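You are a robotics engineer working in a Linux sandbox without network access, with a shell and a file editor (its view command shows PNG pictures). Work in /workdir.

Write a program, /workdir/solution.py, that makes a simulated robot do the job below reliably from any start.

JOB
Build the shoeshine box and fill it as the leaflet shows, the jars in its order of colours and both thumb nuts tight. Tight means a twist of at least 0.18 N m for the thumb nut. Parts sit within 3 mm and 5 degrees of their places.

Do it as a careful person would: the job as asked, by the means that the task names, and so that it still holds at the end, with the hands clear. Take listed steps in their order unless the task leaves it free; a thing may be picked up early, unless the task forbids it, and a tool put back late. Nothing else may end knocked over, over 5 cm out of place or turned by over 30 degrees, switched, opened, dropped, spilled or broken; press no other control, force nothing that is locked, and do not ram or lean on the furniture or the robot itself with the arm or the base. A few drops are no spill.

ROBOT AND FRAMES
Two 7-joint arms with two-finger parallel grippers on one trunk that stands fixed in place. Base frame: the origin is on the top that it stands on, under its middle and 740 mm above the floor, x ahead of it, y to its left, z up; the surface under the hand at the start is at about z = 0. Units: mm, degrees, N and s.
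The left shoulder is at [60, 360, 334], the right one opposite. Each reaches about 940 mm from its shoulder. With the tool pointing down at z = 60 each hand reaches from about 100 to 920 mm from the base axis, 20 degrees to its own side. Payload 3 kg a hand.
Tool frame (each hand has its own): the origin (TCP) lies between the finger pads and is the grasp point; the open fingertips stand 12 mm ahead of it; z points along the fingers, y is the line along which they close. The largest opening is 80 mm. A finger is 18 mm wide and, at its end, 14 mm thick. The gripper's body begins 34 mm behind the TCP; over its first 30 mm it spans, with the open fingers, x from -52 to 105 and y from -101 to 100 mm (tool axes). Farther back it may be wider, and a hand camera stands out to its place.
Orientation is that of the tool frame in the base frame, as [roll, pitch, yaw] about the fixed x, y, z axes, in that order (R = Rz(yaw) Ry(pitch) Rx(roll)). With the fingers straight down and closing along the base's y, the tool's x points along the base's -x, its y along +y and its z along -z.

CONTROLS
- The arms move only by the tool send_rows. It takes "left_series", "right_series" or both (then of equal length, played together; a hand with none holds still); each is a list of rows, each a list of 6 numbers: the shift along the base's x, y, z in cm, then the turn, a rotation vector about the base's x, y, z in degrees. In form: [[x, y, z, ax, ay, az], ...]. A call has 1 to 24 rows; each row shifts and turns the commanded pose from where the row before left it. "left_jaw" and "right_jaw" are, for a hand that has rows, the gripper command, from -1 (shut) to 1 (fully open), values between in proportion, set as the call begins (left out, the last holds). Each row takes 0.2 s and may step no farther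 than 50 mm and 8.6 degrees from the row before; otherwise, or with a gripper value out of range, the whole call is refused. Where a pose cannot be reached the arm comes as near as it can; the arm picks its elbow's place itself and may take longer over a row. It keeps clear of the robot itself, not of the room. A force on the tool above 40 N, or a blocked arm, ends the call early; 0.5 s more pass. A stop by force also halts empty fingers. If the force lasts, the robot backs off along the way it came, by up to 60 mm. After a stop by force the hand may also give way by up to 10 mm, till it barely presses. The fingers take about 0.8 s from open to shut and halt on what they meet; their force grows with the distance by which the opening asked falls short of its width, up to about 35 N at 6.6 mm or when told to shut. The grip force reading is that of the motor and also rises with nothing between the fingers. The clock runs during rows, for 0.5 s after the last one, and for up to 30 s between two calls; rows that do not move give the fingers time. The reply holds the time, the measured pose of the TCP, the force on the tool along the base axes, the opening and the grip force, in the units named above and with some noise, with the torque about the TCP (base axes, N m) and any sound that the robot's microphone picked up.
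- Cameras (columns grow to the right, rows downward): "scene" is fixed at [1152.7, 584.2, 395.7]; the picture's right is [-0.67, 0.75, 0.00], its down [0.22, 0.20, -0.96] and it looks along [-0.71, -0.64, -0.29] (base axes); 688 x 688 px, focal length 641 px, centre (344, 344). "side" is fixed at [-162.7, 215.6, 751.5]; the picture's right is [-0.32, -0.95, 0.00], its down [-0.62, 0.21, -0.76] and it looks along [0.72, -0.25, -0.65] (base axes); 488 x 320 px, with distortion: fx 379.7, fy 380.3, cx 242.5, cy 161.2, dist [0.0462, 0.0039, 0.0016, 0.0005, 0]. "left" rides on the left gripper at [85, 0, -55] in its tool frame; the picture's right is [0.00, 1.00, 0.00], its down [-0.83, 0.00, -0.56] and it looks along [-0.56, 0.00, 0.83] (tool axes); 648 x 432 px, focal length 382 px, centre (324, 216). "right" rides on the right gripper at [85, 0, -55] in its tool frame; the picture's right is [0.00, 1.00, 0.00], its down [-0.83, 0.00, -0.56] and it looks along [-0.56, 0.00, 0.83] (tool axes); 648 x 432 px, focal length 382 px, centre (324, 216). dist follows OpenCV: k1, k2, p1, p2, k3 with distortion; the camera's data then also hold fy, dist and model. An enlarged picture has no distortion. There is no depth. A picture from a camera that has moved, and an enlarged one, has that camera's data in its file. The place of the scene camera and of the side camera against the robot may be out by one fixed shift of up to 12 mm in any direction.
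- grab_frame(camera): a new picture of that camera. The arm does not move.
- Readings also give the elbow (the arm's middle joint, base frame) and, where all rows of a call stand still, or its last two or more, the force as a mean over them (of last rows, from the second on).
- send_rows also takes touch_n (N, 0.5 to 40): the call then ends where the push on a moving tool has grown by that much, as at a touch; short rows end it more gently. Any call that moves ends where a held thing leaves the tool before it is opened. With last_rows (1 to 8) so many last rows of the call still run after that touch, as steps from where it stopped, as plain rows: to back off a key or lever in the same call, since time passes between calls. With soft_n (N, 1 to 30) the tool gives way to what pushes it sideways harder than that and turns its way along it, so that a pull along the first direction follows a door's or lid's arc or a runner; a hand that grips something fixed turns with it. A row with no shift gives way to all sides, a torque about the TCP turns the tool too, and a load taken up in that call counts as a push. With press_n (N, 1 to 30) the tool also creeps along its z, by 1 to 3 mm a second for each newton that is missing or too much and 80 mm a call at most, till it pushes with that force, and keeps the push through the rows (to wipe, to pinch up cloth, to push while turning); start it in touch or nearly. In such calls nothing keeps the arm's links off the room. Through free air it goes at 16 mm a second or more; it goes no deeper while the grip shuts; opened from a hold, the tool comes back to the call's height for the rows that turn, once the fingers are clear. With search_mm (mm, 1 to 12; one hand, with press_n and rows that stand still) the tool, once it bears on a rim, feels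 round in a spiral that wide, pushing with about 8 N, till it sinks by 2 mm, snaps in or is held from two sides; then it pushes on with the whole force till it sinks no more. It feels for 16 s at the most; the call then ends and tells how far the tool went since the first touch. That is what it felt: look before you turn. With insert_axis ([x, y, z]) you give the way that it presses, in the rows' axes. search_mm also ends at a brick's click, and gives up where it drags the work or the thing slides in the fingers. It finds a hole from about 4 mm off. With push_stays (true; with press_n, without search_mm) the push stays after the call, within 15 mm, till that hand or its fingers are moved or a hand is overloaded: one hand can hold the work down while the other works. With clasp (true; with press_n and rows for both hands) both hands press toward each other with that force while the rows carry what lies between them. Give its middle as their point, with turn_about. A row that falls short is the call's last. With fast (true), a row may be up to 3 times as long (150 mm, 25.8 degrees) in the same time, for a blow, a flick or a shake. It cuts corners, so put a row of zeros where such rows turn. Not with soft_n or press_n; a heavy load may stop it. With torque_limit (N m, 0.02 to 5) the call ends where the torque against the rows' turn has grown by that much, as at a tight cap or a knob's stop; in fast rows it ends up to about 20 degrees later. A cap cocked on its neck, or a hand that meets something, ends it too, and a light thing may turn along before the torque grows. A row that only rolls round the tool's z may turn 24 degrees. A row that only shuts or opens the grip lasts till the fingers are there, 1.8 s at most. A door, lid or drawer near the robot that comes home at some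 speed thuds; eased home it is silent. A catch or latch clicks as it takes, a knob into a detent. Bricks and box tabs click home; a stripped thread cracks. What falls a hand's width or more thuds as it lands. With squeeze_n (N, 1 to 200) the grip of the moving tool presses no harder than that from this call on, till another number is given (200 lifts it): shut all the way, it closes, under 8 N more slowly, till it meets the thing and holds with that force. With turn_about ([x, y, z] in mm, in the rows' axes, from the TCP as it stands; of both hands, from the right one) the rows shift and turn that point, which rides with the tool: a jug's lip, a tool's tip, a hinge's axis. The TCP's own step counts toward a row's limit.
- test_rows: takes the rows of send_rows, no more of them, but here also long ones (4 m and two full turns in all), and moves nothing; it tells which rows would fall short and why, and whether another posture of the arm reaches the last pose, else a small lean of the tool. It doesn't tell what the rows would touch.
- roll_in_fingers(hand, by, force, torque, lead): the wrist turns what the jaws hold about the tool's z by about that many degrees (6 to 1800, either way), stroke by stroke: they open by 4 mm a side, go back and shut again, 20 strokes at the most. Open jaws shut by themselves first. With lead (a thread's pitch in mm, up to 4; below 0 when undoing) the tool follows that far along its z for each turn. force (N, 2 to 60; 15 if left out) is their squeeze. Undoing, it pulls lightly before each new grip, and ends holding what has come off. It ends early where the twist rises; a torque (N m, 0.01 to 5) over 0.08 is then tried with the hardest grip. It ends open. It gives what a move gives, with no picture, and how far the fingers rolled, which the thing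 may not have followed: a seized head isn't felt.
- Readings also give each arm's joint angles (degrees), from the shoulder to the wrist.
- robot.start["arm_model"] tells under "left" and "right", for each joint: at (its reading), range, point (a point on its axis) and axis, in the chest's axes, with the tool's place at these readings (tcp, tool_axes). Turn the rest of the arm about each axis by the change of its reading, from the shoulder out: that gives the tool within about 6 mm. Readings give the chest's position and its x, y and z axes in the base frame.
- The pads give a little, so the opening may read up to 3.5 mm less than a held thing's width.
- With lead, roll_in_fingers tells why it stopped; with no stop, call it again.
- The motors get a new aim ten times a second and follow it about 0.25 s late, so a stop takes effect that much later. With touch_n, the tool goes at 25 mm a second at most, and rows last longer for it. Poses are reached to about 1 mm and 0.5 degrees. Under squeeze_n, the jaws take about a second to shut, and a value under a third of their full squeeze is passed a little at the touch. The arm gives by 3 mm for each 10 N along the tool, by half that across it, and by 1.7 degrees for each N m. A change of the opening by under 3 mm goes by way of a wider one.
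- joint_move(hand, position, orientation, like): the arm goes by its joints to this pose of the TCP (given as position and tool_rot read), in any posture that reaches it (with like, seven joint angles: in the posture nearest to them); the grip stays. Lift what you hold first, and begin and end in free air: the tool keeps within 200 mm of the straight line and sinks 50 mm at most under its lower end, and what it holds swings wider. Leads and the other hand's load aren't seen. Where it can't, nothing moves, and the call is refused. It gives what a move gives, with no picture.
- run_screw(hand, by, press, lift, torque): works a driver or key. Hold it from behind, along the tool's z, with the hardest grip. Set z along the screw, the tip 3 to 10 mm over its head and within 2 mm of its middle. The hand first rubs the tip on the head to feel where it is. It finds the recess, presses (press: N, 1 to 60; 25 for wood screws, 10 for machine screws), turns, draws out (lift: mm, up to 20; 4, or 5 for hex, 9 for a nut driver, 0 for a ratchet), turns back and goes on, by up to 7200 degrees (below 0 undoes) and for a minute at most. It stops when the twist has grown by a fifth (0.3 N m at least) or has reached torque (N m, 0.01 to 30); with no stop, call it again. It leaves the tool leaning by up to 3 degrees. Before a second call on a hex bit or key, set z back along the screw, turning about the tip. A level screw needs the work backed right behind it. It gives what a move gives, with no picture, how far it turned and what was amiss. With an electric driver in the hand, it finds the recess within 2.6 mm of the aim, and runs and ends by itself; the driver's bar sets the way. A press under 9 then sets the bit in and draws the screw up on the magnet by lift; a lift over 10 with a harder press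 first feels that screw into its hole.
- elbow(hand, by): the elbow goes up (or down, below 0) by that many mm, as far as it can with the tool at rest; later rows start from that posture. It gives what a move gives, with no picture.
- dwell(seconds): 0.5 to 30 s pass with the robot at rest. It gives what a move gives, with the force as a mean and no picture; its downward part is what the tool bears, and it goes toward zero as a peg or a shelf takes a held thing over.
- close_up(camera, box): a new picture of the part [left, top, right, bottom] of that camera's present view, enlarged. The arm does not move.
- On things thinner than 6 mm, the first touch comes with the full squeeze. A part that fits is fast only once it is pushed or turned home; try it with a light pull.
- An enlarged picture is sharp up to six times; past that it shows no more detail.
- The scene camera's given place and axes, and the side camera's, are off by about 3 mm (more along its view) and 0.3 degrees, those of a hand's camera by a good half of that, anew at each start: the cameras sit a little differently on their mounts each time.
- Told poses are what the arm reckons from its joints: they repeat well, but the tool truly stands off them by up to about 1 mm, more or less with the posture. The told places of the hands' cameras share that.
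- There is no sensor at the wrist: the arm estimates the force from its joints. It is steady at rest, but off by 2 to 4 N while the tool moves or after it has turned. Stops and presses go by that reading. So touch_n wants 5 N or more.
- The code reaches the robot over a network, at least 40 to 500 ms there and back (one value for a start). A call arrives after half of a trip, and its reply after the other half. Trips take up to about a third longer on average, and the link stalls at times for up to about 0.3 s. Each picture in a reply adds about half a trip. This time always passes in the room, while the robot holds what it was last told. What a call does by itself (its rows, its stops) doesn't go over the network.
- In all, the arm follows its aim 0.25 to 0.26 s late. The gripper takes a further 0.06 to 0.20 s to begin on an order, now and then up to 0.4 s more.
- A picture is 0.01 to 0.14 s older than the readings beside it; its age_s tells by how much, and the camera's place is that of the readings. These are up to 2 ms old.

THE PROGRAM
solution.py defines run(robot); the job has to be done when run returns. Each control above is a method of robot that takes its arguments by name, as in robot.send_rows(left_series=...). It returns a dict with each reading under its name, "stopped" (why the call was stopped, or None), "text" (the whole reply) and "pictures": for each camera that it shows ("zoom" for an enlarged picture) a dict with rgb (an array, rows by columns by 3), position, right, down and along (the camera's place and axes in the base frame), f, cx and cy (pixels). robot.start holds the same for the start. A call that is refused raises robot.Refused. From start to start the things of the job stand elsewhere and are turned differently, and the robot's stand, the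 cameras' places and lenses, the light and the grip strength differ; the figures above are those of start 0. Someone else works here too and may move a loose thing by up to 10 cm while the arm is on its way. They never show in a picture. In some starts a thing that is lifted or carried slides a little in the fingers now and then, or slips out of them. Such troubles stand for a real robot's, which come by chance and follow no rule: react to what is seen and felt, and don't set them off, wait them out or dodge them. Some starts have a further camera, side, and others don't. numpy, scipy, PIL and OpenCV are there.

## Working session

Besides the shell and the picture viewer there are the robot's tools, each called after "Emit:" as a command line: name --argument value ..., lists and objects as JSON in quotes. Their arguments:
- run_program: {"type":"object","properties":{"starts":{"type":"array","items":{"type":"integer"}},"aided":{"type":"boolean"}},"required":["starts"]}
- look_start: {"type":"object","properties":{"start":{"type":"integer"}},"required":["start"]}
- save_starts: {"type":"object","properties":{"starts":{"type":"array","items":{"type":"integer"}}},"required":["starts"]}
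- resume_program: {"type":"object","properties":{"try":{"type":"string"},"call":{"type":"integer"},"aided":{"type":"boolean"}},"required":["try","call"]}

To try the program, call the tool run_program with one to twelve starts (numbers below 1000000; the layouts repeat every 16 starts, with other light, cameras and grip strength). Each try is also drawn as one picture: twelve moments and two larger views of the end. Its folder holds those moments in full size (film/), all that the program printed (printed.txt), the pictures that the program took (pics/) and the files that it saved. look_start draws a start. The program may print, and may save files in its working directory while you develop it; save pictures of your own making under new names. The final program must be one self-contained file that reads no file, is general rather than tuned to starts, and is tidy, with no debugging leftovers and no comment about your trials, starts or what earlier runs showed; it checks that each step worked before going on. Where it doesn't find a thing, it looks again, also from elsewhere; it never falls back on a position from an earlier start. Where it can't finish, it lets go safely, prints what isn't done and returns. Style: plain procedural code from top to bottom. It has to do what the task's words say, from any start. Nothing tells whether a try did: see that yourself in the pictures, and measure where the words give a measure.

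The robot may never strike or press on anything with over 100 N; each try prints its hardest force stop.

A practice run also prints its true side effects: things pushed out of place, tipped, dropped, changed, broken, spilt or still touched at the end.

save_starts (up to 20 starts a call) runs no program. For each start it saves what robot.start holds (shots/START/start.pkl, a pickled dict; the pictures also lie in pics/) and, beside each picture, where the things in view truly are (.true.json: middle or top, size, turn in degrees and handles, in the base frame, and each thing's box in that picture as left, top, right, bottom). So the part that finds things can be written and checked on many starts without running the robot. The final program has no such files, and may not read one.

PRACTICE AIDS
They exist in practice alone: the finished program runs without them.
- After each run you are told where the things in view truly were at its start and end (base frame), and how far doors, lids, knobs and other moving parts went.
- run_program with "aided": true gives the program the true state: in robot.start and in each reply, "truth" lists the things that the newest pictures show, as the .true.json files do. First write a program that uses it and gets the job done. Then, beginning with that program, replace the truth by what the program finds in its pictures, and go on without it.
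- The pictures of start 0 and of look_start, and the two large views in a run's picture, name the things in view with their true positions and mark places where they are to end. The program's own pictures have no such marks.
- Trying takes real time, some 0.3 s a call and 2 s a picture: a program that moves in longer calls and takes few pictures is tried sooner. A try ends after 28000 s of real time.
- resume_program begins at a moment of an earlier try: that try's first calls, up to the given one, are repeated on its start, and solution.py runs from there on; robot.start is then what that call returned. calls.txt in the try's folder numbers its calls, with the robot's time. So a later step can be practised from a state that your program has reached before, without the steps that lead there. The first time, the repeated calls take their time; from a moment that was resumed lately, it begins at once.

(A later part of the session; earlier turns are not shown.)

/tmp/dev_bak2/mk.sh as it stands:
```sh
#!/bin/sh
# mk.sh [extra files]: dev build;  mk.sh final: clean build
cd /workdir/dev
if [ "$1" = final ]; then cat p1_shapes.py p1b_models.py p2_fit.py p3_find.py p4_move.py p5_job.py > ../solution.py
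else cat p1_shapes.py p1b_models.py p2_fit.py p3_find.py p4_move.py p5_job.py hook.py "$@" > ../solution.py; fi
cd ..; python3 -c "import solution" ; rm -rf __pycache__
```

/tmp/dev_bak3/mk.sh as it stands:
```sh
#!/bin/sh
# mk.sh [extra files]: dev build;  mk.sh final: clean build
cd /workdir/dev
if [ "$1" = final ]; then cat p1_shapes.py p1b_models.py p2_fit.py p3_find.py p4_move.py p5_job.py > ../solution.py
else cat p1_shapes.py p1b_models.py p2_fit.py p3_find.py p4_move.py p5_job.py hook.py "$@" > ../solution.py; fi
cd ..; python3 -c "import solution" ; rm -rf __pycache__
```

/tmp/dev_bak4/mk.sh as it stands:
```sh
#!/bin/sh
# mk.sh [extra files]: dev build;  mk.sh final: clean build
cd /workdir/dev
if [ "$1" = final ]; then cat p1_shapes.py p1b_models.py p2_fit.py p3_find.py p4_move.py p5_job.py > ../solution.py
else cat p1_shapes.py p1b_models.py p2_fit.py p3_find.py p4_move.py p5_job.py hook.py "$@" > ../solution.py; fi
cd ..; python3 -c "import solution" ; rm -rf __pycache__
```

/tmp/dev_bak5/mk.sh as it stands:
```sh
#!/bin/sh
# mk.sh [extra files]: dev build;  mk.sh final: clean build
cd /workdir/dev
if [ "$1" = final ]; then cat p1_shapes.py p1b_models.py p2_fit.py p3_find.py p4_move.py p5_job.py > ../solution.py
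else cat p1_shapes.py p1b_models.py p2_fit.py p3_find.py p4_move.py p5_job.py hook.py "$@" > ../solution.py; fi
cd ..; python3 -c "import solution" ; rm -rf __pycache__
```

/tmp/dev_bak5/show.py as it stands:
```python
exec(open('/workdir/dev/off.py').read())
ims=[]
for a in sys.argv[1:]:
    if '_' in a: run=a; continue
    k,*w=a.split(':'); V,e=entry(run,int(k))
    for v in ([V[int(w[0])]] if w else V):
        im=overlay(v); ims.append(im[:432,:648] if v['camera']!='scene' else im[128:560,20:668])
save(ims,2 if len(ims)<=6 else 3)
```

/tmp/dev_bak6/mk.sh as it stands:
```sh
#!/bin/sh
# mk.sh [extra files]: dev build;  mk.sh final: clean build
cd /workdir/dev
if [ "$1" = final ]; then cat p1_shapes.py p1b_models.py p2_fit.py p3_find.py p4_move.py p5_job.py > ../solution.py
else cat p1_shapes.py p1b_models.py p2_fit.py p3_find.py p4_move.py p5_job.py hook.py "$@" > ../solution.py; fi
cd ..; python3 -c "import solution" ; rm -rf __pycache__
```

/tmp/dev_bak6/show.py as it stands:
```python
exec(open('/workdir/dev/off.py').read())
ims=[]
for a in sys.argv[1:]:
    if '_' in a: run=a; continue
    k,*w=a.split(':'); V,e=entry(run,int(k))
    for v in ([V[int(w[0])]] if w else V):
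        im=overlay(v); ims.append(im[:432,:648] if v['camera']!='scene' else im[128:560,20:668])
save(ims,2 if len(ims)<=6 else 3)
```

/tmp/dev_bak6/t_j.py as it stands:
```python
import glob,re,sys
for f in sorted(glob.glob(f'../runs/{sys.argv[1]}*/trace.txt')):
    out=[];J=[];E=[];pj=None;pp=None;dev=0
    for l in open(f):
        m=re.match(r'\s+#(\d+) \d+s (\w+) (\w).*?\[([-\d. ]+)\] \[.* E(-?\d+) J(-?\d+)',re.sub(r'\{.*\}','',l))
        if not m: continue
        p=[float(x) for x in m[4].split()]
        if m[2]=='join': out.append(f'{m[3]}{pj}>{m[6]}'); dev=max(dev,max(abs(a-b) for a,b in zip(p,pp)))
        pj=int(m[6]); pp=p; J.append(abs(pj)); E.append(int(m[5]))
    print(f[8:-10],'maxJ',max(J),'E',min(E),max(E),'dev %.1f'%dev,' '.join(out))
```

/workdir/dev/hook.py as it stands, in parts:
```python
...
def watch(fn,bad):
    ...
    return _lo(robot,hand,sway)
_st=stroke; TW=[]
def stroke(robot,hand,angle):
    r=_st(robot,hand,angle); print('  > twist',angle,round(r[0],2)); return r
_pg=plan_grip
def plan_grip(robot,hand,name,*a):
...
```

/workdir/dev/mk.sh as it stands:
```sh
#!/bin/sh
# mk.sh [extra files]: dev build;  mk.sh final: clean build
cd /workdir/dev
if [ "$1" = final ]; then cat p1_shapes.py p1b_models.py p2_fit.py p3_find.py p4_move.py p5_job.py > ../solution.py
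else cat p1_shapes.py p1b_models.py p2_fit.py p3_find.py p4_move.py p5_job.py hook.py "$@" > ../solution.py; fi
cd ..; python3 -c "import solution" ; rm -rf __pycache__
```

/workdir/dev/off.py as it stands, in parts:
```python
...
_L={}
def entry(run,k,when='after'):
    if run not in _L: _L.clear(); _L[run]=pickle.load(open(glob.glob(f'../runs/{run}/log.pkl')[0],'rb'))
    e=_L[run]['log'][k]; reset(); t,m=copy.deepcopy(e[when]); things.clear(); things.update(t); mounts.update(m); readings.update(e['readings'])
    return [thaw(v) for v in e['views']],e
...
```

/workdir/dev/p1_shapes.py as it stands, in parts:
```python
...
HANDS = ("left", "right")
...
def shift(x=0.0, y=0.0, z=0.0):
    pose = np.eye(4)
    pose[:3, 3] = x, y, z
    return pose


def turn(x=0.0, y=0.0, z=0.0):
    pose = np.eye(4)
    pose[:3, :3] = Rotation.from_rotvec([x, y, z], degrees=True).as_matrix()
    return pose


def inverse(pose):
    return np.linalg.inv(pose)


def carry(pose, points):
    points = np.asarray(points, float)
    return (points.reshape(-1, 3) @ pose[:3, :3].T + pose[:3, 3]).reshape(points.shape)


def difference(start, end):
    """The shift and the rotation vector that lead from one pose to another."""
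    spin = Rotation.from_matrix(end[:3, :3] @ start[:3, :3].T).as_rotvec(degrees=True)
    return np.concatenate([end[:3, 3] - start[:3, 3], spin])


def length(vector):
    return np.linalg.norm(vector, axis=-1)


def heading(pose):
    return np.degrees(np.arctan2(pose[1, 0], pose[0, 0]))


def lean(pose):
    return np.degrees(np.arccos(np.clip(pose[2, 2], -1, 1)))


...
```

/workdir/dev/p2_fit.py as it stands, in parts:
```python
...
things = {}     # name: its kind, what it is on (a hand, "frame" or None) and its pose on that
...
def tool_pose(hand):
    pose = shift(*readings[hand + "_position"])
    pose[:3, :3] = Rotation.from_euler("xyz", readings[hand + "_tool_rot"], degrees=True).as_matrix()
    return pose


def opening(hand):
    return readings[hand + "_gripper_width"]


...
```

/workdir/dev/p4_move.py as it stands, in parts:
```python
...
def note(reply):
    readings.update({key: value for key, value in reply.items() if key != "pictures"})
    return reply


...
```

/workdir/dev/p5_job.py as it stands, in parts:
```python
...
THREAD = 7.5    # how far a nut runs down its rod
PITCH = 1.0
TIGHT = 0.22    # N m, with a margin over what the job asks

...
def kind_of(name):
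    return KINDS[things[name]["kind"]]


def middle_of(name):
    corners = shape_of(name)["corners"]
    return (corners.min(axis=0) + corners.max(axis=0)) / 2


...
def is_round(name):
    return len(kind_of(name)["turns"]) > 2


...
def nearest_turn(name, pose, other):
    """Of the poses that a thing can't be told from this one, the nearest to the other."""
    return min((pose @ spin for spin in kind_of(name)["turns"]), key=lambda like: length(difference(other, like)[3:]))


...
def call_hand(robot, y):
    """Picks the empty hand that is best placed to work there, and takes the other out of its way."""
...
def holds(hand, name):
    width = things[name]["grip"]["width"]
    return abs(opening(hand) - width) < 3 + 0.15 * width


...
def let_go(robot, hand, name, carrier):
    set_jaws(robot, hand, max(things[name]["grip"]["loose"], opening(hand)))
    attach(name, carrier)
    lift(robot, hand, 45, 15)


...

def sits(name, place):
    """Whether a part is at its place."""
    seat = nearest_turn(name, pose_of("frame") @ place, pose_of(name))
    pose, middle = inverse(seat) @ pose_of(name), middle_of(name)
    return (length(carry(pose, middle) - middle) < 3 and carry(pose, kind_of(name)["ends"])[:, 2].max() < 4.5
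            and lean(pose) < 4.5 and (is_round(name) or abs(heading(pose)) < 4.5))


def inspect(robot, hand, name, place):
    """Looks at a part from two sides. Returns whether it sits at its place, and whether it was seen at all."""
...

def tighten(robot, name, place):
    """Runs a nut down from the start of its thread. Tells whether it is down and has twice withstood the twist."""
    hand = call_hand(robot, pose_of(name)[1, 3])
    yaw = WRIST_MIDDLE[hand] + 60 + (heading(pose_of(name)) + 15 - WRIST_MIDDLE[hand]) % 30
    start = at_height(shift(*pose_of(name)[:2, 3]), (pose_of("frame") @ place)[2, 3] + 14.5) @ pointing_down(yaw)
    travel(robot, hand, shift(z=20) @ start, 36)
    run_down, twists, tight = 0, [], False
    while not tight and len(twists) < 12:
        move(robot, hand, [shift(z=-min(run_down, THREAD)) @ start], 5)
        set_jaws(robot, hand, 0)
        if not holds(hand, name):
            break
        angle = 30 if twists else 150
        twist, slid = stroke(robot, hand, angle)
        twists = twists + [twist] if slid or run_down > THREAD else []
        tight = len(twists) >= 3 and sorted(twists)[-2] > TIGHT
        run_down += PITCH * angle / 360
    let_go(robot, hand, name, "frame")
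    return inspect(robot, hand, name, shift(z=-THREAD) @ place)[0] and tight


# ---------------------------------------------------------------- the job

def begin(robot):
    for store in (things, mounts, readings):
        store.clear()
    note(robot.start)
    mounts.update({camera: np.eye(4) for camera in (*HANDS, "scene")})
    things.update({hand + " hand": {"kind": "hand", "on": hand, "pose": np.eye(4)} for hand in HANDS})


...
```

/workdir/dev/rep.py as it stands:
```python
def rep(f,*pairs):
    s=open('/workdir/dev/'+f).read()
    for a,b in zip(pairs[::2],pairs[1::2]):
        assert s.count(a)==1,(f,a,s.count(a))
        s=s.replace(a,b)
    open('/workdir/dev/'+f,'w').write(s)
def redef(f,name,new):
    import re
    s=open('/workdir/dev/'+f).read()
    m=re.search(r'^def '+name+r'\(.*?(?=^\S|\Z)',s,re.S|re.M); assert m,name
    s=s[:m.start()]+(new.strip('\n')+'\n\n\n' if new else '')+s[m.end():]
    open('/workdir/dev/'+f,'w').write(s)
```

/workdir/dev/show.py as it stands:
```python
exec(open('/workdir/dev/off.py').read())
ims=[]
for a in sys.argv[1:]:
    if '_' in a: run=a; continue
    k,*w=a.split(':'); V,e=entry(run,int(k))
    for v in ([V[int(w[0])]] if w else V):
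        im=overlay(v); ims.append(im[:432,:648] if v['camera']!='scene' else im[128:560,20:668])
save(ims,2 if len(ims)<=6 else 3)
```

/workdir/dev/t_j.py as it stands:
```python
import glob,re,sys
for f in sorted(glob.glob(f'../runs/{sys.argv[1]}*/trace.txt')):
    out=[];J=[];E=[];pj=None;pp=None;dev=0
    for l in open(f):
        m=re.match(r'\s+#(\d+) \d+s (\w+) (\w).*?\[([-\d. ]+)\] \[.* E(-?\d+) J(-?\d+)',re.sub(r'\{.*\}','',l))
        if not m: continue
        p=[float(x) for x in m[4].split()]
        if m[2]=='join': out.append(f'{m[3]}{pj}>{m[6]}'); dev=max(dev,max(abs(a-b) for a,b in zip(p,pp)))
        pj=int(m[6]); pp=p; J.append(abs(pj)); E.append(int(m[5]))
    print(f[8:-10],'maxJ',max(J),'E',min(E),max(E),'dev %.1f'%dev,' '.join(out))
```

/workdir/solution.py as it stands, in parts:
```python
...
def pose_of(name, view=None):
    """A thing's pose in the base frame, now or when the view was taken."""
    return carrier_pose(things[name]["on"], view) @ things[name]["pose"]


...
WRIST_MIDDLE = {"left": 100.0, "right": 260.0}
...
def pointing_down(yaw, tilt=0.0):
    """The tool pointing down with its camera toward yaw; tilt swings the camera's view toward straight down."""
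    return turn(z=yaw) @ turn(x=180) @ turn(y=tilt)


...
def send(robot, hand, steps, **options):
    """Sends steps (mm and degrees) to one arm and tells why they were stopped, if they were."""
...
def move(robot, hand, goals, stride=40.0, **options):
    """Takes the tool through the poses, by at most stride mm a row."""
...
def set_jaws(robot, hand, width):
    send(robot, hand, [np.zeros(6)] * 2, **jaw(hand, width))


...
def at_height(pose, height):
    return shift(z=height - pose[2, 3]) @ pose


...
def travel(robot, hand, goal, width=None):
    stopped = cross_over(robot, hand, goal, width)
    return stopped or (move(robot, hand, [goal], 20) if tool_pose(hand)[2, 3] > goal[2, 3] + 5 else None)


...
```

```bash
cd /workdir/dev; cat > x2.py <<'E'
def experiment(robot):
    begin(robot); h='right'; R=robot.r; S=[None]
    def step(a,n=1,z=0,**o):
        r=note(R.send_rows(right_series=[[0,0,z/n/10,0,0,a/n]]*n,**o)); S[0]=r['stopped']
        return r['right_moment'][2]
    def rest(n): return [note(R.dwell(seconds=0.5))['right_moment'][2] for _ in range(n)]
    def nut():
        T=R.grab_frame(camera='scene')['truth']
        return [t['yaw'] for t in T if 'nut' in t['name'] or 'frame' in t['name']]
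    def back():
        step(0,2,right_jaw=-0.1); b=np.mean(rest(4)); a=(start-heading(tool_pose(h)))%360
        if 1<a<300: step(a,int(a/15)+1)
        return round(b,2)
    start=heading(tool_pose(h))
    print('noise',rest(8),[note(R.dwell(seconds=4))['right_moment'][2] for _ in range(5)],nut())
    print([k for k in readings if 'right' in k])
    step(0,2,right_jaw=-1); print('grip',[note(R.dwell(seconds=0.5))['right_finger_force'] for _ in range(4)])
    for k in range(30):
        m=step(-5,2); r=rest(3); print('A',5*k+5,m,round(np.mean(r),2),opening(h),nut())
    print('open',back())
    for jawv in (-1,-0.1):
        step(0,2,right_jaw=jawv); out=[]
        for k in range(20):
            m=step(-3,1); r=rest(4); out.append((m,r[0],np.mean(r[1:]),opening(h)))
        print('B',jawv,nut()); print(np.array(out).T.round(2)); print('open',back())
    for jawv in (-0.1,-1):
        for lim in (0.1,0.15,0.2,0.25,0.3,0.35,0.4):
            step(0,2,right_jaw=jawv); m=step(-70,14,torque_limit=lim); s=S[0]
            print('C',jawv,lim,bool(s),round((start-heading(tool_pose(h)))%360),m,back(),nut() if jawv==-1 else '')
    for k in range(3):
        step(0,2,right_jaw=-1); m=step(-72,3); print('D quick',m,back(),nut())
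    for k in range(3):
        step(0,2,right_jaw=-1); m=step(-30,24); print('D slow',m,back(),nut())
    for k in range(2):
        r=note(R.roll_in_fingers(hand=h,by=60,force=60,torque=0.3)); print('E',r['stopped'],nut()); back()
    step(-40,3); step(0,2,right_jaw=-1)
    for k in range(12):
        m=step(2,1); print('undo',2*k+2,m,round(np.mean(rest(3)),2),opening(h),nut())
    print('open',back())
E
./mk.sh x2.py
```

```text
(no output)
```

Emit:
resume_program --try "030_start68" --call 775 --aided true

```text
start 68: the program ran to its end; ended at 2462 s after 646 calls; force stops 0; side effects: none; picture: runs/031_start68/film.png
truly, at the start (base frame, mm): shine box frame middle [478.0, -88.0, 81.0], turned 90.0 degrees; side panel middle [500.0, -403.0, 34.0], turned 90.0 degrees; end panel middle [412.0, -403.0, 70.0], turned 90.0 degrees; dauber middle [385.0, 272.0, 61.0], turned -90.0 degrees; side panel middle [456.0, -403.0, 34.0], turned 90.0 degrees; end panel middle [368.0, -403.0, 70.0], turned 90.0 degrees; dauber middle [385.0, 327.0, 61.0], turned -90.0 degrees; jar holder middle [637.0, 217.0, 17.0], turned 90.0 degrees; brush holder middle [551.0, 217.0, 17.0], turned 90.0 degrees; black shoe cream jar middle [468.0, 217.0, 33.0], turned -90.0 degrees; red shoe cream jar middle [468.0, 302.0, 33.0], turned -90.0 degrees; blue shoe cream jar middle [468.0, 132.0, 33.0], turned -90.0 degrees; buffing brush middle [385.0, 157.0, 29.0], turned 90.0 degrees; top bar middle [560.0, -403.0, 23.0], turned 90.0 degrees; footrest middle [637.0, -448.0, 28.0], turned 90.0 degrees; thumb nut middle [637.0, -341.0, 16.0], turned -90.0 degrees
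truly, at the end (base frame, mm): shine box frame middle [478.0, -89.0, 81.0], turned 90.0 degrees; side panel middle [553.0, -91.0, 39.0], turned 90.0 degrees; end panel middle [479.0, 40.0, 75.0], turned 0.0 degrees; dauber middle [442.0, -5.0, 66.0], turned -135.0 degrees; side panel middle [403.0, -90.0, 39.0], turned 90.0 degrees; end panel middle [477.0, -218.0, 75.0], turned 0.0 degrees; dauber middle [442.0, -174.0, 66.0], turned 165.0 degrees; jar holder middle [514.0, -89.0, 22.0], turned 90.0 degrees; brush holder middle [442.0, -89.0, 22.0], turned 90.0 degrees; black shoe cream jar middle [513.0, -158.0, 38.0], turned -103.0 degrees; red shoe cream jar middle [514.0, -89.0, 38.0], turned -28.0 degrees; blue shoe cream jar middle [515.0, -22.0, 38.0], turned -73.0 degrees; buffing brush middle [442.0, -88.0, 34.0], turned 90.0 degrees; top bar middle [477.0, -89.0, 142.0], turned 90.0 degrees; footrest middle [637.0, -448.0, 28.0], turned 90.0 degrees; thumb nut middle [477.0, -201.0, 155.0], turned -122.0 degrees
last: []
```

```bash
cd /workdir/runs; sed 's/np.float64//g; s/\.0\b//g; s/  */ /g' 031_start68/trace.txt | cut -c1-220
```

```text
noise [0.15, 0.15, 0.17, 0.18, 0.2, 0.2, 0.17, 0.16] [0.17, 0.17, 0.17, 0.18, 0.19] [90, -30]
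['right_position', 'right_tool_rot', 'right_ft_force', 'right_moment', 'right_gripper_width', 'right_finger_force', 'right_joint angles', 'right_elbow', "right joints allow a turn about the tool's z of", 'right_mean forc
grip [23.4, 22.8, 22.9, 22.6]
A 5 0.15 0.14 25.8 [90, -35]
A 10 0.13 0.14 25.8 [90, -40]
A 15 0.11 0.11 25.8 [90, -45]
A 20 0.05 0.04 25.8 [90, -50]
A 25 -0.01 0 25.8 [90, -55]
A 30 0.11 0.09 25.8 [90, -60]
A 35 0.03 0.05 25.8 [90, -65]
A 40 0.02 0.04 25.8 [90, -70]
A 45 0.01 0.02 25.8 [90, -75]
A 50 0.07 0.05 25.8 [90, -80]
A 55 0.1 0.1 25.8 [90, -85]
A 60 0.08 0.05 25.8 [90, -90]
A 65 0.17 0.11 25.8 [90, -95]
A 70 0.13 0.09 25.8 [90, -100]
A 75 0.18 0.08 25.8 [90, -105]
A 80 0.33 0.21 25.8 [90, -109]
A 85 0.41 0.2 25.8 [90, -114]
A 90 0.35 0.17 25.8 [90, -115]
A 95 0.28 0.18 26.3 [90, -116]
A 100 0.23 0.06 26.3 [90, -116]
A 105 -0.03 -0.08 26 [90, -116]
A 110 -0.1 -0.06 25.8 [90, -116]
A 115 0.15 0.05 25.5 [90, -116]
A 120 0.22 0.11 25.8 [90, -116]
A 125 0.16 0.06 26 [90, -117]
A 130 0.15 0.04 26.3 [90, -117]
A 135 0.11 -0.05 26.3 [90, -117]
A 140 0 -0.04 25.8 [90, -117]
A 145 0.11 -0.06 25.8 [90, -117]
A 150 0.15 0.08 25.8 [90, -117]
open -0.05
B -1 [90, -120]
[[ 0.34 0.24 0.2 0.05 0.03 0.09 0.1 0.09 0.27 0.3 0.32 0.24 0.28 0.3 0.24 0.27 0.15 -0.01 0.13 0.24]
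 [ 0.21 0.12 0.14 0.05 -0.01 0.02 0.15 0.05 0.25 0.18 0.22 0.18 0.22 0.26 0.18 0.22 0.09 0.05 0.05 0.11]
 [ 0.19 0.1 0.04 -0.02 -0.06 0.01 0.11 0.08 0.23 0.2 0.16 0.21 0.2 0.22 0.18 0.14 0.03 0.01 0.03 0.1 ]
 [25.8 26. 26.3 26.3 26.3 26.3 25.8 25.8 25.8 25.8 25.8 26. 26.3 26.3 26.3 26.3 26. 25.8 25.8 25.8 ]]
open -0.03
B -0.1 [90, -120]
[[ 0.03 0.02 0.03 0.06 0.06 0. 0.04 0.07 0.08 0.04 0.04 0.06 0.02 -0.06 -0.08 -0.05 -0.03 -0.09 -0.1 -0.11]
 [ 0.03 0. 0.03 0.04 0.05 0. 0.04 0.07 0.08 0.04 0.03 0.07 0.02 -0.07 -0.07 -0.04 -0.02 -0.08 -0.12 -0.1 ]
 [ 0.01 0.02 0.03 0.04 0.06 -0.01 0.04 0.07 0.09 0.02 0.04 0.07 0.01 -0.04 -0.06 -0.06 -0.03 -0.09 -0.11 -0.11]
 [35.8 35.8 35.8 35.8 35.8 35.8 35.8 35.8 35.8 35.8 35.8 35.8 35.8 35.8 35.8 35.8 35.8 35.8 35.8 35.8 ]]
open -0.07
C -0.1 0.1 False 70 0.06 0.06 
C -0.1 0.15 False 70 -0.04 -0.06 
C -0.1 0.2 False 70 0.07 0.08 
C -0.1 0.25 False 70 0.14 0.13 
C -0.1 0.3 False 70 -0.07 -0.07 
C -0.1 0.35 False 70 0.07 0.11 
C -0.1 0.4 False 70 -0.04 -0.05 
C -1 0.1 True 0 0.08 -0.01 [90, -120]
C -1 0.15 True 0 0.09 0.01 [90, -120]
C -1 0.2 True 1 0.14 0.01 [90, -120]
C -1 0.25 True 30 0.06 0.14 [90, -120]
C -1 0.3 True 2 0.01 -0.08 [90, -120]
C -1 0.35 False 69 0.1 -0.08 [90, -121]
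C -1 0.4 False 70 0.18 -0.03 [90, -122]
D quick -0.09 -0.16 [90, -123]
D quick -0.15 -0.24 [90, -123]
D quick -0.15 -0.11 [90, -125]
D slow -0.13 -0.1 [90, -125]
D slow -0.06 -0.02 [90, -126]
D slow -0.05 -0.11 [90, -126]
E the twist at the wrist rose to the torque asked for [90, -126]
E None [90, -127]
undo 2 -0.18 -0.03 25.8 [90, -127]
undo 4 -0.29 -0.12 25.8 [90, -127]
undo 6 -0.27 -0.19 25.8 [90, -126]
undo 8 -0.33 -0.11 25.8 [90, -126]
undo 10 -0.28 -0.12 25.8 [90, -125]
undo 12 -0.23 -0.12 25.8 [90, -124]
undo 14 -0.19 -0.06 26 [90, -124]
undo 16 -0.17 -0.06 26 [90, -123]
undo 18 -0.08 -0.09 26.3 [90, -123]
undo 20 -0.2 -0.12 26.3 [90, -123]
undo 22 -0.21 -0.15 26.3 [90, -122]
undo 24 -0.26 -0.13 26.3 [90, -122]
open -0.12
```

```bash
cd /workdir/dev; export OMP_NUM_THREADS=1 OPENBLAS_NUM_THREADS=1; grep -m3 -i 'torque_limit' ../runs/031_start68/calls.txt | cut -c1-300; grep -i 'stop' ../runs/031_start68/calls.txt | tail -4 | cut -c1-250; python3 show.py 030_start71 297:1; cat > /tmp/t.py <<'E'
exec(open('/workdir/dev/off.py').read())
for run in ('030_start71','030_start70'):
    entry(run,0); L=_L[run]['log']
    for k in (19,22,40,100,160,230,297):
        m=L[k]['after'][1]; print(k,difference(np.eye(4),m['scene']).round(2),difference(np.eye(4),L[k]['after'][0]['frame']['pose']).round(1))
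    print([difference(np.eye(4),m[h]).round(2) for h in HANDS])
E
python3 /tmp/t.py
```

```text
19 [ 3.65 -8.73 -0.74 -0.   -0.08  0.36] [499.4 -94.8  -0.1   0.   -0.1  90. ]
22 [ 4.58 -7.68 -3.7   0.04 -0.07  0.34] [499.7 -93.1   0.5  -0.   -0.2  90. ]
40 [ 4.76 -7.43 -1.71  0.05 -0.08  0.28] [499.8 -92.8   1.1   0.1  -0.2  90. ]
100 [ 2.1  -6.74 -3.03  0.1   0.04  0.35] [502.3 -92.7   1.5   0.2  -0.1  89.5]
160 [ 1.28 -5.01 -4.51  0.16  0.05  0.35] [503.  -93.2   1.1   0.   -0.   89.6]
230 [-0.7  -1.91 -4.1   0.28  0.15  0.34] [502.9 -92.9   0.8   0.1   0.   89.4]
297 [ 2.25 -4.37 -4.67  0.17  0.04  0.35] [502.6 -92.6   0.9  -0.1  -0.2  89.6]
[array([ 0.06,  1.57, -1.64, -0.01,  0.02,  0.07]), array([-0.87,  0.5 , -1.39, -0.  , -0.02, -0.06])]
19 [ 1.43 -2.59 -3.17  0.16 -0.04 -0.19] [499.1 -92.9   0.1   0.1   0.1  89.9]
22 [ 1.76 -2.73 -2.26  0.13 -0.11 -0.18] [499.9 -93.   -0.1   0.1   0.1  90. ]
40 [ 2.07 -3.11 -1.83  0.1  -0.13 -0.15] [500.1 -92.8  -0.2   0.    0.1  90. ]
100 [ 2.37 -3.93 -0.46  0.04 -0.16 -0.13] [502.1 -93.2  -0.1   0.    0.   89.8]
160 [ 3.92 -2.67 -1.07  0.12 -0.24 -0.16] [501.8 -92.8  -0.2   0.    0.   89.8]
230 [ 0.11 -2.52 -0.83  0.14 -0.02 -0.11] [501.9 -93.9  -0.1  -0.    0.1  89.6]
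297 [ 2.43 -5.46 -1.88 -0.08 -0.16 -0.1 ] [501.1 -94.   -0.8   0.1  -0.1  89.8]
[array([-0.25, -2.13, -0.77, -0.01,  0.  ,  0.01]), array([ 1.19, -0.31, -2.78, -0.01, -0.02, -0.06])]
```

View /workdir/pics/a.png

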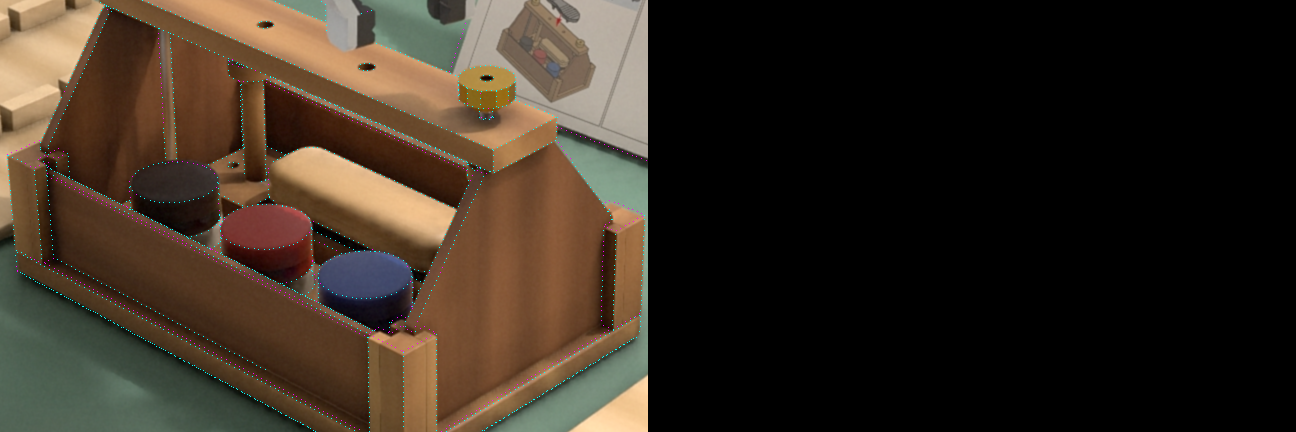

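```bash
cd /workdir/dev; export OMP_NUM_THREADS=1 OPENBLAS_NUM_THREADS=1; cat > /tmp/t.py <<'E'
exec(open('/workdir/dev/off.py').read())
import re,collections
R=collections.defaultdict(list)
for f in sum([glob.glob(f'../runs/{r}_start*/trace.txt') for r in ('024','026','028','030')],[]):
    seen=set()
    for l in open(f):
        m=re.match(r'\s+> inspect\(\w+,(.*?)\)=\((\w+).*?\[(.*)\]',l)
        if m:
            d=np.array(m[3].split(),float); n=m[1]; k=n.replace('first ','').replace('second ',''); k='jar' if k.endswith(' jar') else k
            things[n]={'kind':k}; p=shift(*d[:3])@turn(*d[3:]); p=inverse(nearest_turn(n,np.eye(4),p))@p; mid=middle_of(n); o=carry(p,mid)-mid
            R[k+('2' if n in seen and k=='nut' and m[2]=='True' else '')].append((length(o[:2]),o[2],carry(p,kind_of(n)['ends'])[:,2].max(),lean(p),0 if is_round(n) else abs(heading(p)),m[2]=='True')); seen.add(n)
for k,v in R.items():
    v=np.array(v); print(k,len(v),'fails',int((1-v[:,5]).sum()),'xy',np.sort(v[:,0])[-3:].round(1),'z',v[:,1].min().round(1),np.median(v[:,1]).round(1),np.sort(v[:,1])[-2:].round(1),'ends',v[:,2].max().round(1),'lean',np.sort(v[:,3])[-2:].round(1),'yaw',v[:,4].max().round(1))
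E
python3 /tmp/t.py; head -c 600 ../runs/031_start68/calls.txt
```

```text
jar holder 18 fails 0 xy [1.1 1.6 1.7] z -1.3 -0.1 [0.6 0.7] ends 1.2 lean [0.4 0.5] yaw 0.4
brush holder 18 fails 0 xy [1.2 1.3 1.8] z -1.6 -0.2 [0.2 0.3] ends 0.7 lean [0.6 0.8] yaw 0.2
jar 54 fails 0 xy [1.5 1.7 2. ] z -1.5 0.2 [1.2 1.2] ends 1.2 lean [0.8 1. ] yaw 0.0
brush 18 fails 0 xy [1.  1.1 1.4] z -2.3 -1.0 [-0.7 -0.6] ends -0.3 lean [0.8 1.1] yaw 0.5
dauber 36 fails 0 xy [1.3 1.5 1.9] z -1.1 0.7 [1.3 1.8] ends 1.8 lean [1.  1.1] yaw 0.0
end panel 36 fails 0 xy [0.8 0.9 2.3] z -2.4 -0.8 [0.6 0.8] ends 1.9 lean [1. 1.] yaw 0.4
side panel 36 fails 0 xy [2.3 2.4 2.7] z -1.5 0.1 [0.9 1. ] ends 1.6 lean [0.5 0.5] yaw 0.2
top bar 18 fails 0 xy [1.1 1.1 1.4] z -1.1 0.2 [0.7 0.7] ends 0.9 lean [0.3 0.4] yaw 0.4
nut 42 fails 8 xy [1.  1.  1.1] z -3.6 -1.4 [-0.9 -0.8] ends -0.8 lean [0.6 0.7] yaw 0.0
nut2 35 fails 0 xy [0.7 0.9 0.9] z -0.4 -0.0 [0.6 0.7] ends 0.7 lean [0.6 0.7] yaw 0.0
footrest 17 fails 0 xy [0.8 0.8 0.8] z -0.4 -0.1 [0.2 0.5] ends 0.6 lean [0.3 0.5] yaw 0.7
1 3.5 s send_rows
2 5.0 s joint_move
3 5.3 s test_rows
4 6.4 s send_rows
5 9.0 s send_rows
6 9.3 s grab_frame
7 9.9 s test_rows
8 10.9 s send_rows
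9 13.2 s send_rows
10 13.6 s grab_frame
11 14.2 s close_up
12 14.7 s close_up
13 26.7 s test_rows
14 29.9 s send_rows
15 31.4 s joint_move
16 32.4 s send_rows
17 32.8 s grab_frame
18 33.3 s test_rows
19 34.4 s send_rows
20 36.7 s send_rows
21 37.1 s grab_frame
22 46.4 s send_rows
23 48.2 s joint_move
24 48.5 s test_rows
25 51.8 s send_rows
26 53.5 s send_rows
27 53.8 s grab_frame
28 54.4 s test_rows
29 55.5 s send_rows
30 57.7 s send_rows
31 59.3 s 
```

```bash
cd /workdir/dev; export OMP_NUM_THREADS=1 OPENBLAS_NUM_THREADS=1; cat > /tmp/e.py <<'E'
import sys; sys.path.insert(0,'/workdir/dev')
from rep import *
rep('p5_job.py','TIGHT = 0.22    # N m','TIGHT = 0.2     # N m')
redef('p5_job.py','sits','''
def sits(name, place):
    """Whether a part is down in its place, as far as the cameras can tell; a nut may be anywhere on its thread."""
    seat = nearest_turn(name, pose_of("frame") @ place, pose_of(name))
    pose = inverse(seat) @ pose_of(name)
    x, y, z = carry(pose, middle_of(name)) - middle_of(name)
    return (np.hypot(x, y) < 4 and -THREAD - 3 < z < 3 and carry(pose, kind_of(name)["ends"])[:, 2].max() < 4.5
            and lean(pose) < 4.5 and (is_round(name) or abs(heading(pose)) < 4.5))
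''')
redef('p5_job.py','stroke','''
def screw(robot, hand, angle, rows, **options):
    """Turns the tool on round its axis, following the thread. Tells why it was stopped, if it was."""
    axis = tool_pose(hand)[:3, 2]
    return send(robot, hand, [np.concatenate([axis * PITCH / 360, axis]) * angle / rows] * rows, **options)


def stands_fast(robot, hand):
    """Turns on a little. Tells whether the nut stayed behind: the opening changes as the pads ride over its corners."""
    widths = [opening(hand)]
    for _ in range(2):
        screw(robot, hand, 10, 3)
        widths.append(opening(hand))
    return np.ptp(widths) > 0.15
''')
redef('p5_job.py','tighten','''
def tighten(robot, name, place):
    """Runs a nut down, stroke by stroke. Tells whether it is down and has twice stood fast against a tight twist."""
    hand, seat = call_hand(robot, pose_of(name)[1, 3]), shift(z=-THREAD) @ place
    yaw = WRIST_MIDDLE[hand] + 60 + (heading(pose_of(name)) + 15 - WRIST_MIDDLE[hand]) % 30
    start = shift(z=16) @ shift(*pose_of(name)[:3, 3]) @ pointing_down(yaw)
    lowest = (pose_of("frame") @ seat)[2, 3] + 15.5
    travel(robot, hand, shift(z=20) @ start, 36)
    fast, proofs = False, 0
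    for _ in range(28):
        move(robot, hand, [start], 5)
        set_jaws(robot, hand, 0)
        if not holds(hand, name):
            break
        stopped = screw(robot, hand, 70, 14, torque_limit=TIGHT) if fast else screw(robot, hand, 130, 8)
        fast = stands_fast(robot, hand)
        proofs = proofs + bool(stopped) if fast else 0
        if proofs == 2:
            break
        turned = abs(difference(start, tool_pose(hand))[5])
        start = at_height(start, max(start[2, 3] - PITCH * turned / 360, lowest))
        set_jaws(robot, hand, 36)
    let_go(robot, hand, name, "frame")
    return inspect(robot, hand, name, seat)[0] and proofs == 2
''')
rep('hook.py','''_st=stroke; TW=[]
def stroke(robot,hand,angle):
    r=_st(robot,hand,angle); print('  > twist',angle,round(r[0],2)); return r
''','''watch('stands_fast',lambda r:False)
''')
E
python3 /tmp/e.py; ./mk.sh final; awk 'length>120' ../solution.py; ./mk.sh
```

```text
(no output)
```

Emit:
run_program --starts '[71,60,72,73]'

```text
start 71: the program ran to its end; ended at 1469 s after 735 calls; force stops 0; side effects: none; picture: runs/032_start71/film.png
truly, at the start (base frame, mm): shine box frame middle [500.0, -93.0, 81.0], turned 90.0 degrees; side panel middle [500.0, -403.0, 34.0], turned 90.0 degrees; end panel middle [412.0, -403.0, 70.0], turned 90.0 degrees; dauber middle [375.0, 267.0, 61.0], turned -87.0 degrees; side panel middle [456.0, -403.0, 34.0], turned 90.0 degrees; end panel middle [368.0, -403.0, 70.0], turned 90.0 degrees; dauber middle [372.0, 322.0, 61.0], turned -87.0 degrees; jar holder middle [630.0, 225.0, 17.0], turned 93.0 degrees; brush holder middle [544.0, 221.0, 17.0], turned 93.0 degrees; black shoe cream jar middle [461.0, 217.0, 33.0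], turned -87.0 degrees; red shoe cream jar middle [456.0, 302.0, 33.0], turned -87.0 degrees; blue shoe cream jar middle [465.0, 132.0, 33.0], turned -87.0 degrees; buffing brush middle [381.0, 153.0, 29.0], turned 93.0 degrees; top bar middle [560.0, -403.0, 23.0], turned 90.0 degrees; footrest middle [637.0, -448.0, 28.0], turned 90.0 degrees; thumb nut middle [637.0, -341.0, 16.0], turned -90.0 degrees
truly, at the end (base frame, mm): shine box frame middle [502.0, -93.0, 81.0], turned 89.0 degrees; side panel middle [576.0, -95.0, 39.0], turned 89.0 degrees; end panel middle [504.0, 36.0, 75.0], turned -1.0 degrees; dauber middle [467.0, -8.0, 66.0], turned -133.0 degrees; side panel middle [426.0, -93.0, 39.0], turned 89.0 degrees; end panel middle [500.0, -222.0, 75.0], turned -1.0 degrees; dauber middle [465.0, -178.0, 66.0], turned 167.0 degrees; jar holder middle [537.0, -94.0, 22.0], turned 89.0 degrees; brush holder middle [466.0, -93.0, 22.0], turned 89.0 degrees; black shoe cream jar middle [536.0, -162.0, 38.0], turned -68.0 degrees; red shoe cream jar middle [538.0, -94.0, 38.0], turned -27.0 degrees; blue shoe cream jar middle [538.0, -26.0, 38.0], turned -99.0 degrees; buffing brush middle [466.0, -94.0, 34.0], turned 89.0 degrees; top bar middle [501.0, -94.0, 142.0], turned 89.0 degrees; footrest middle [502.0, -94.0, 153.0], turned 89.0 degrees; thumb nut middle [500.0, -205.0, 155.0], turned -119.0 degrees
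last: ['footrest'] #123 take(black jar); #131 locate(black jar)

start 60: the program ran to its end; ended at 1362 s after 728 calls; force stops 0; side effects: none; picture: runs/032_start60/film.png
truly, at the start (base frame, mm): shine box frame middle [500.0, -93.0, 81.0], turned 90.0 degrees; side panel middle [500.0, -403.0, 34.0], turned 90.0 degrees; end panel middle [412.0, -403.0, 70.0], turned 90.0 degrees; dauber middle [384.0, 263.0, 61.0], turned -86.0 degrees; side panel middle [456.0, -403.0, 34.0], turned 90.0 degrees; end panel middle [368.0, -403.0, 70.0], turned 90.0 degrees; dauber middle [379.0, 318.0, 61.0], turned -86.0 degrees; jar holder middle [639.0, 226.0, 17.0], turned 94.0 degrees; brush holder middle [553.0, 220.0, 17.0], turned 94.0 degrees; black shoe cream jar middle [470.0, 214.0, 33.0], turned -86.0 degrees; red shoe cream jar middle [464.0, 299.0, 33.0], turned -86.0 degrees; blue shoe cream jar middle [477.0, 129.0, 33.0], turned -86.0 degrees; buffing brush middle [392.0, 148.0, 29.0], turned 94.0 degrees; top bar middle [560.0, -403.0, 23.0], turned 90.0 degrees; footrest middle [637.0, -448.0, 28.0], turned 90.0 degrees; thumb nut middle [637.0, -341.0, 16.0], turned -90.0 degrees
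truly, at the end (base frame, mm): shine box frame middle [500.0, -92.0, 81.0], turned 90.0 degrees; side panel middle [575.0, -93.0, 39.0], turned 90.0 degrees; end panel middle [500.0, 37.0, 75.0], turned 0.0 degrees; dauber middle [464.0, -7.0, 66.0], turned -131.0 degrees; side panel middle [425.0, -93.0, 39.0], turned 90.0 degrees; end panel middle [499.0, -221.0, 75.0], turned 0.0 degrees; dauber middle [463.0, -177.0, 66.0], turned 168.0 degrees; jar holder middle [535.0, -92.0, 22.0], turned 90.0 degrees; brush holder middle [464.0, -92.0, 22.0], turned 90.0 degrees; black shoe cream jar middle [534.0, -161.0, 38.0], turned -98.0 degrees; red shoe cream jar middle [535.0, -93.0, 38.0], turned -39.0 degrees; blue shoe cream jar middle [536.0, -25.0, 38.0], turned -84.0 degrees; buffing brush middle [464.0, -92.0, 34.0], turned 89.0 degrees; top bar middle [499.0, -92.0, 142.0], turned 90.0 degrees; footrest middle [500.0, -92.0, 153.0], turned 90.0 degrees; thumb nut middle [500.0, 20.0, 155.0], turned -140.0 degrees
last: ['footrest']

start 72: the program ran to its end; ended at 1492 s after 783 calls; force stops 0; side effects: none; picture: runs/032_start72/film.png
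truly, at the start (base frame, mm): shine box frame middle [492.0, -89.0, 81.0], turned 88.0 degrees; side panel middle [498.0, -452.0, 34.0], turned 89.0 degrees; end panel middle [410.0, -450.0, 70.0], turned 89.0 degrees; dauber middle [384.0, 275.0, 61.0], turned -91.0 degrees; side panel middle [454.0, -451.0, 34.0], turned 89.0 degrees; end panel middle [366.0, -449.0, 70.0], turned 89.0 degrees; dauber middle [385.0, 330.0, 61.0], turned -91.0 degrees; jar holder middle [635.0, 215.0, 17.0], turned 89.0 degrees; brush holder middle [549.0, 217.0, 17.0], turned 89.0 degrees; black shoe cream jar middle [466.0, 219.0, 33.0], turned -91.0 degrees; red shoe cream jar middle [467.0, 304.0, 33.0], turned -91.0 degrees; blue shoe cream jar middle [464.0, 134.0, 33.0], turned -91.0 degrees; buffing brush middle [381.0, 160.0, 29.0], turned 89.0 degrees; top bar middle [558.0, -453.0, 23.0], turned 89.0 degrees; footrest middle [634.0, -499.0, 28.0], turned 89.0 degrees; thumb nut middle [636.0, -392.0, 16.0], turned -91.0 degrees
truly, at the end (base frame, mm): shine box frame middle [494.0, -89.0, 81.0], turned 87.0 degrees; side panel middle [569.0, -93.0, 39.0], turned 87.0 degrees; end panel middle [502.0, 40.0, 75.0], turned -3.0 degrees; dauber middle [454.0, -172.0, 66.0], turned 161.0 degrees; side panel middle [419.0, -85.0, 39.0], turned 87.0 degrees; end panel middle [487.0, -218.0, 75.0], turned -3.0 degrees; dauber middle [463.0, -2.0, 66.0], turned -139.0 degrees; jar holder middle [530.0, -91.0, 22.0], turned 87.0 degrees; brush holder middle [458.0, -87.0, 22.0], turned 87.0 degrees; black shoe cream jar middle [526.0, -158.0, 38.0], turned -105.0 degrees; red shoe cream jar middle [531.0, -91.0, 38.0], turned -32.0 degrees; blue shoe cream jar middle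 [534.0, -23.0, 38.0], turned -94.0 degrees; buffing brush middle [459.0, -87.0, 34.0], turned 87.0 degrees; top bar middle [494.0, -89.0, 142.0], turned 87.0 degrees; footrest middle [495.0, -89.0, 153.0], turned 87.0 degrees; thumb nut middle [488.0, -201.0, 155.0], turned -135.0 degrees
last: ['footrest'] #71 slid jar holder; #124 LOST; #126 take(black jar); #134 locate(black jar); #171 LOST; #173 take(red jar); #182 locate(red jar); #394 slid first side panel; #399 sway sid; #610 LOST; #610 put(second nut); #620 locate(second nut)

start 73: the program ran to its end; ended at 1272 s after 712 calls; force stops 0; side effects: none; picture: runs/032_start73/film.png
truly, at the start (base frame, mm): shine box frame middle [485.0, -92.0, 81.0], turned 90.0 degrees; side panel middle [498.0, -423.0, 34.0], turned 89.0 degrees; end panel middle [410.0, -423.0, 70.0], turned 89.0 degrees; dauber middle [385.0, 272.0, 61.0], turned -90.0 degrees; side panel middle [454.0, -423.0, 34.0], turned 89.0 degrees; end panel middle [366.0, -422.0, 70.0], turned 89.0 degrees; dauber middle [385.0, 327.0, 61.0], turned -90.0 degrees; jar holder middle [637.0, 217.0, 17.0], turned 90.0 degrees; brush holder middle [551.0, 217.0, 17.0], turned 90.0 degrees; black shoe cream jar middle [468.0, 217.0, 33.0], turned -90.0 degrees; red shoe cream jar middle [468.0, 302.0, 33.0], turned -90.0 degrees; blue shoe cream jar middle [468.0, 132.0, 33.0], turned -90.0 degrees; buffing brush middle [385.0, 157.0, 29.0], turned 90.0 degrees; top bar middle [558.0, -424.0, 23.0], turned 89.0 degrees; footrest middle [635.0, -470.0, 28.0], turned 89.0 degrees; thumb nut middle [636.0, -363.0, 16.0], turned -91.0 degrees
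truly, at the end (base frame, mm): shine box frame middle [486.0, -92.0, 81.0], turned 89.0 degrees; side panel middle [561.0, -94.0, 39.0], turned 89.0 degrees; end panel middle [487.0, 37.0, 75.0], turned -1.0 degrees; dauber middle [452.0, -7.0, 66.0], turned -135.0 degrees; side panel middle [411.0, -91.0, 39.0], turned 89.0 degrees; end panel middle [485.0, -221.0, 75.0], turned -1.0 degrees; dauber middle [450.0, -176.0, 66.0], turned 164.0 degrees; jar holder middle [522.0, -93.0, 22.0], turned 89.0 degrees; brush holder middle [450.0, -92.0, 22.0], turned 89.0 degrees; black shoe cream jar middle [520.0, -161.0, 38.0], turned -101.0 degrees; red shoe cream jar middle [522.0, -93.0, 38.0], turned -27.0 degrees; blue shoe cream jar middle [522.0, -25.0, 38.0], turned -86.0 degrees; buffing brush middle [451.0, -91.0, 34.0], turned 90.0 degrees; top bar middle [486.0, -92.0, 142.0], turned 90.0 degrees; footrest middle [486.0, -92.0, 153.0], turned 89.0 degrees; thumb nut middle [485.0, -204.0, 155.0], turned -125.0 degrees
last: ['footrest']
```

```bash
cd /workdir/dev; cp -r /workdir/dev /tmp/dev_bak7; cat > tw.py <<'E'
import sys,glob,re
for f in sorted(glob.glob(f'/workdir/runs/{sys.argv[1]}*/trace.txt')):
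    out=f.split('start')[1][:-10]+': '
    for l in open(f):
        if 'torque_limit' in l: out+='P' if 'stopped' in l else 'p'
        if '> stands_fast' in l: out+='F' if 'True' in l else '.'
        if '> tighten' in l: out+=' '+l.strip()[-4:]+' | '
    print(out)
E
python3 tw.py 032; grep -h torque_limit ../runs/032_start60/trace.txt | sed 's/  */ /g' | cut -c1-330 | head -3; tail -qn1 ../runs/032*/trace.txt; python3 t_j.py 032
```

```text
60: ..............FPFpFPF True | ..............FPFpFpFPF True | 
71: ..............FPFPF True | ..............FPFPF True | 
72: ..............FPFPF True | ..............FPFPF True | 
73: ..............FPFPF True | ..............FPFPF True | 
 #536 1001s send r14 {'torque_limit': 0.2} [500.4 18.8 163.7] [-179.9 -0.2 -34.5] F [ 0.1 -0.8 2.6] w 25.8 E-257 J11 stopped in row 6 (right hand): the torque grew by the amount asked; the commanded pose is now the measured one
 #542 1012s send r14 {'torque_limit': 0.2} [499.8 18.8 162.2] [-179.8 0.2 -85.5] F [-0.7 0.5 1. ] w 26.0 E-250 J6
 #548 1023s send r14 {'torque_limit': 0.2} [500.8 18.6 163.4] [-180. -0.2 -34.3] F [-1. -0.2 0.1] w 25.8 E-260 J13 stopped in row 6 (right hand): the torque grew by the amount asked; the commanded pose is now the measured one
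The box is built and filled, and both nuts are tight.
The box is built and filled, and both nuts are tight.
The box is built and filled, and both nuts are tight.
The box is built and filled, and both nuts are tight.
032_start60 maxJ 33 E -450 445 dev 0.6 r-16>-4 l17>1 l-30>-11 r18>0 r-33>-9 l21>3 l16>6 l-15>-3 l16>4 l-22>-8 r20>3 r-16>-4 r20>20 r21>21 r19>3 r18>2 r-16>-4
032_start71 maxJ 31 E -431 448 dev 0.6 r-23>-6 l20>1 l-31>-11 r16>1 r-24>-7 l24>5 l19>4 l-18>-5 l16>4 l-21>-7 r23>3 r-19>-3 r21>21 r22>22 r15>4 r15>6 r-16>-2 r18>4
032_start72 maxJ 33 E -450 447 dev 0.5 r-17>-5 l18>1 l-30>-12 r18>1 r-33>-13 l20>2 l17>0 l-19>-4 r15>2 r-15>-6 r19>19 r21>21 r20>3 r-16>-0 r17>17 r18>4 r-19>-5
032_start73 maxJ 32 E -449 445 dev 0.8 r-18>-5 l18>1 l-30>-11 r18>1 r-32>-10 l21>2 l19>4 l-17>-4 l17>4 l-22>-8 r20>2 r-18>-3 r23>11 r16>4 r16>16 r18>9
```

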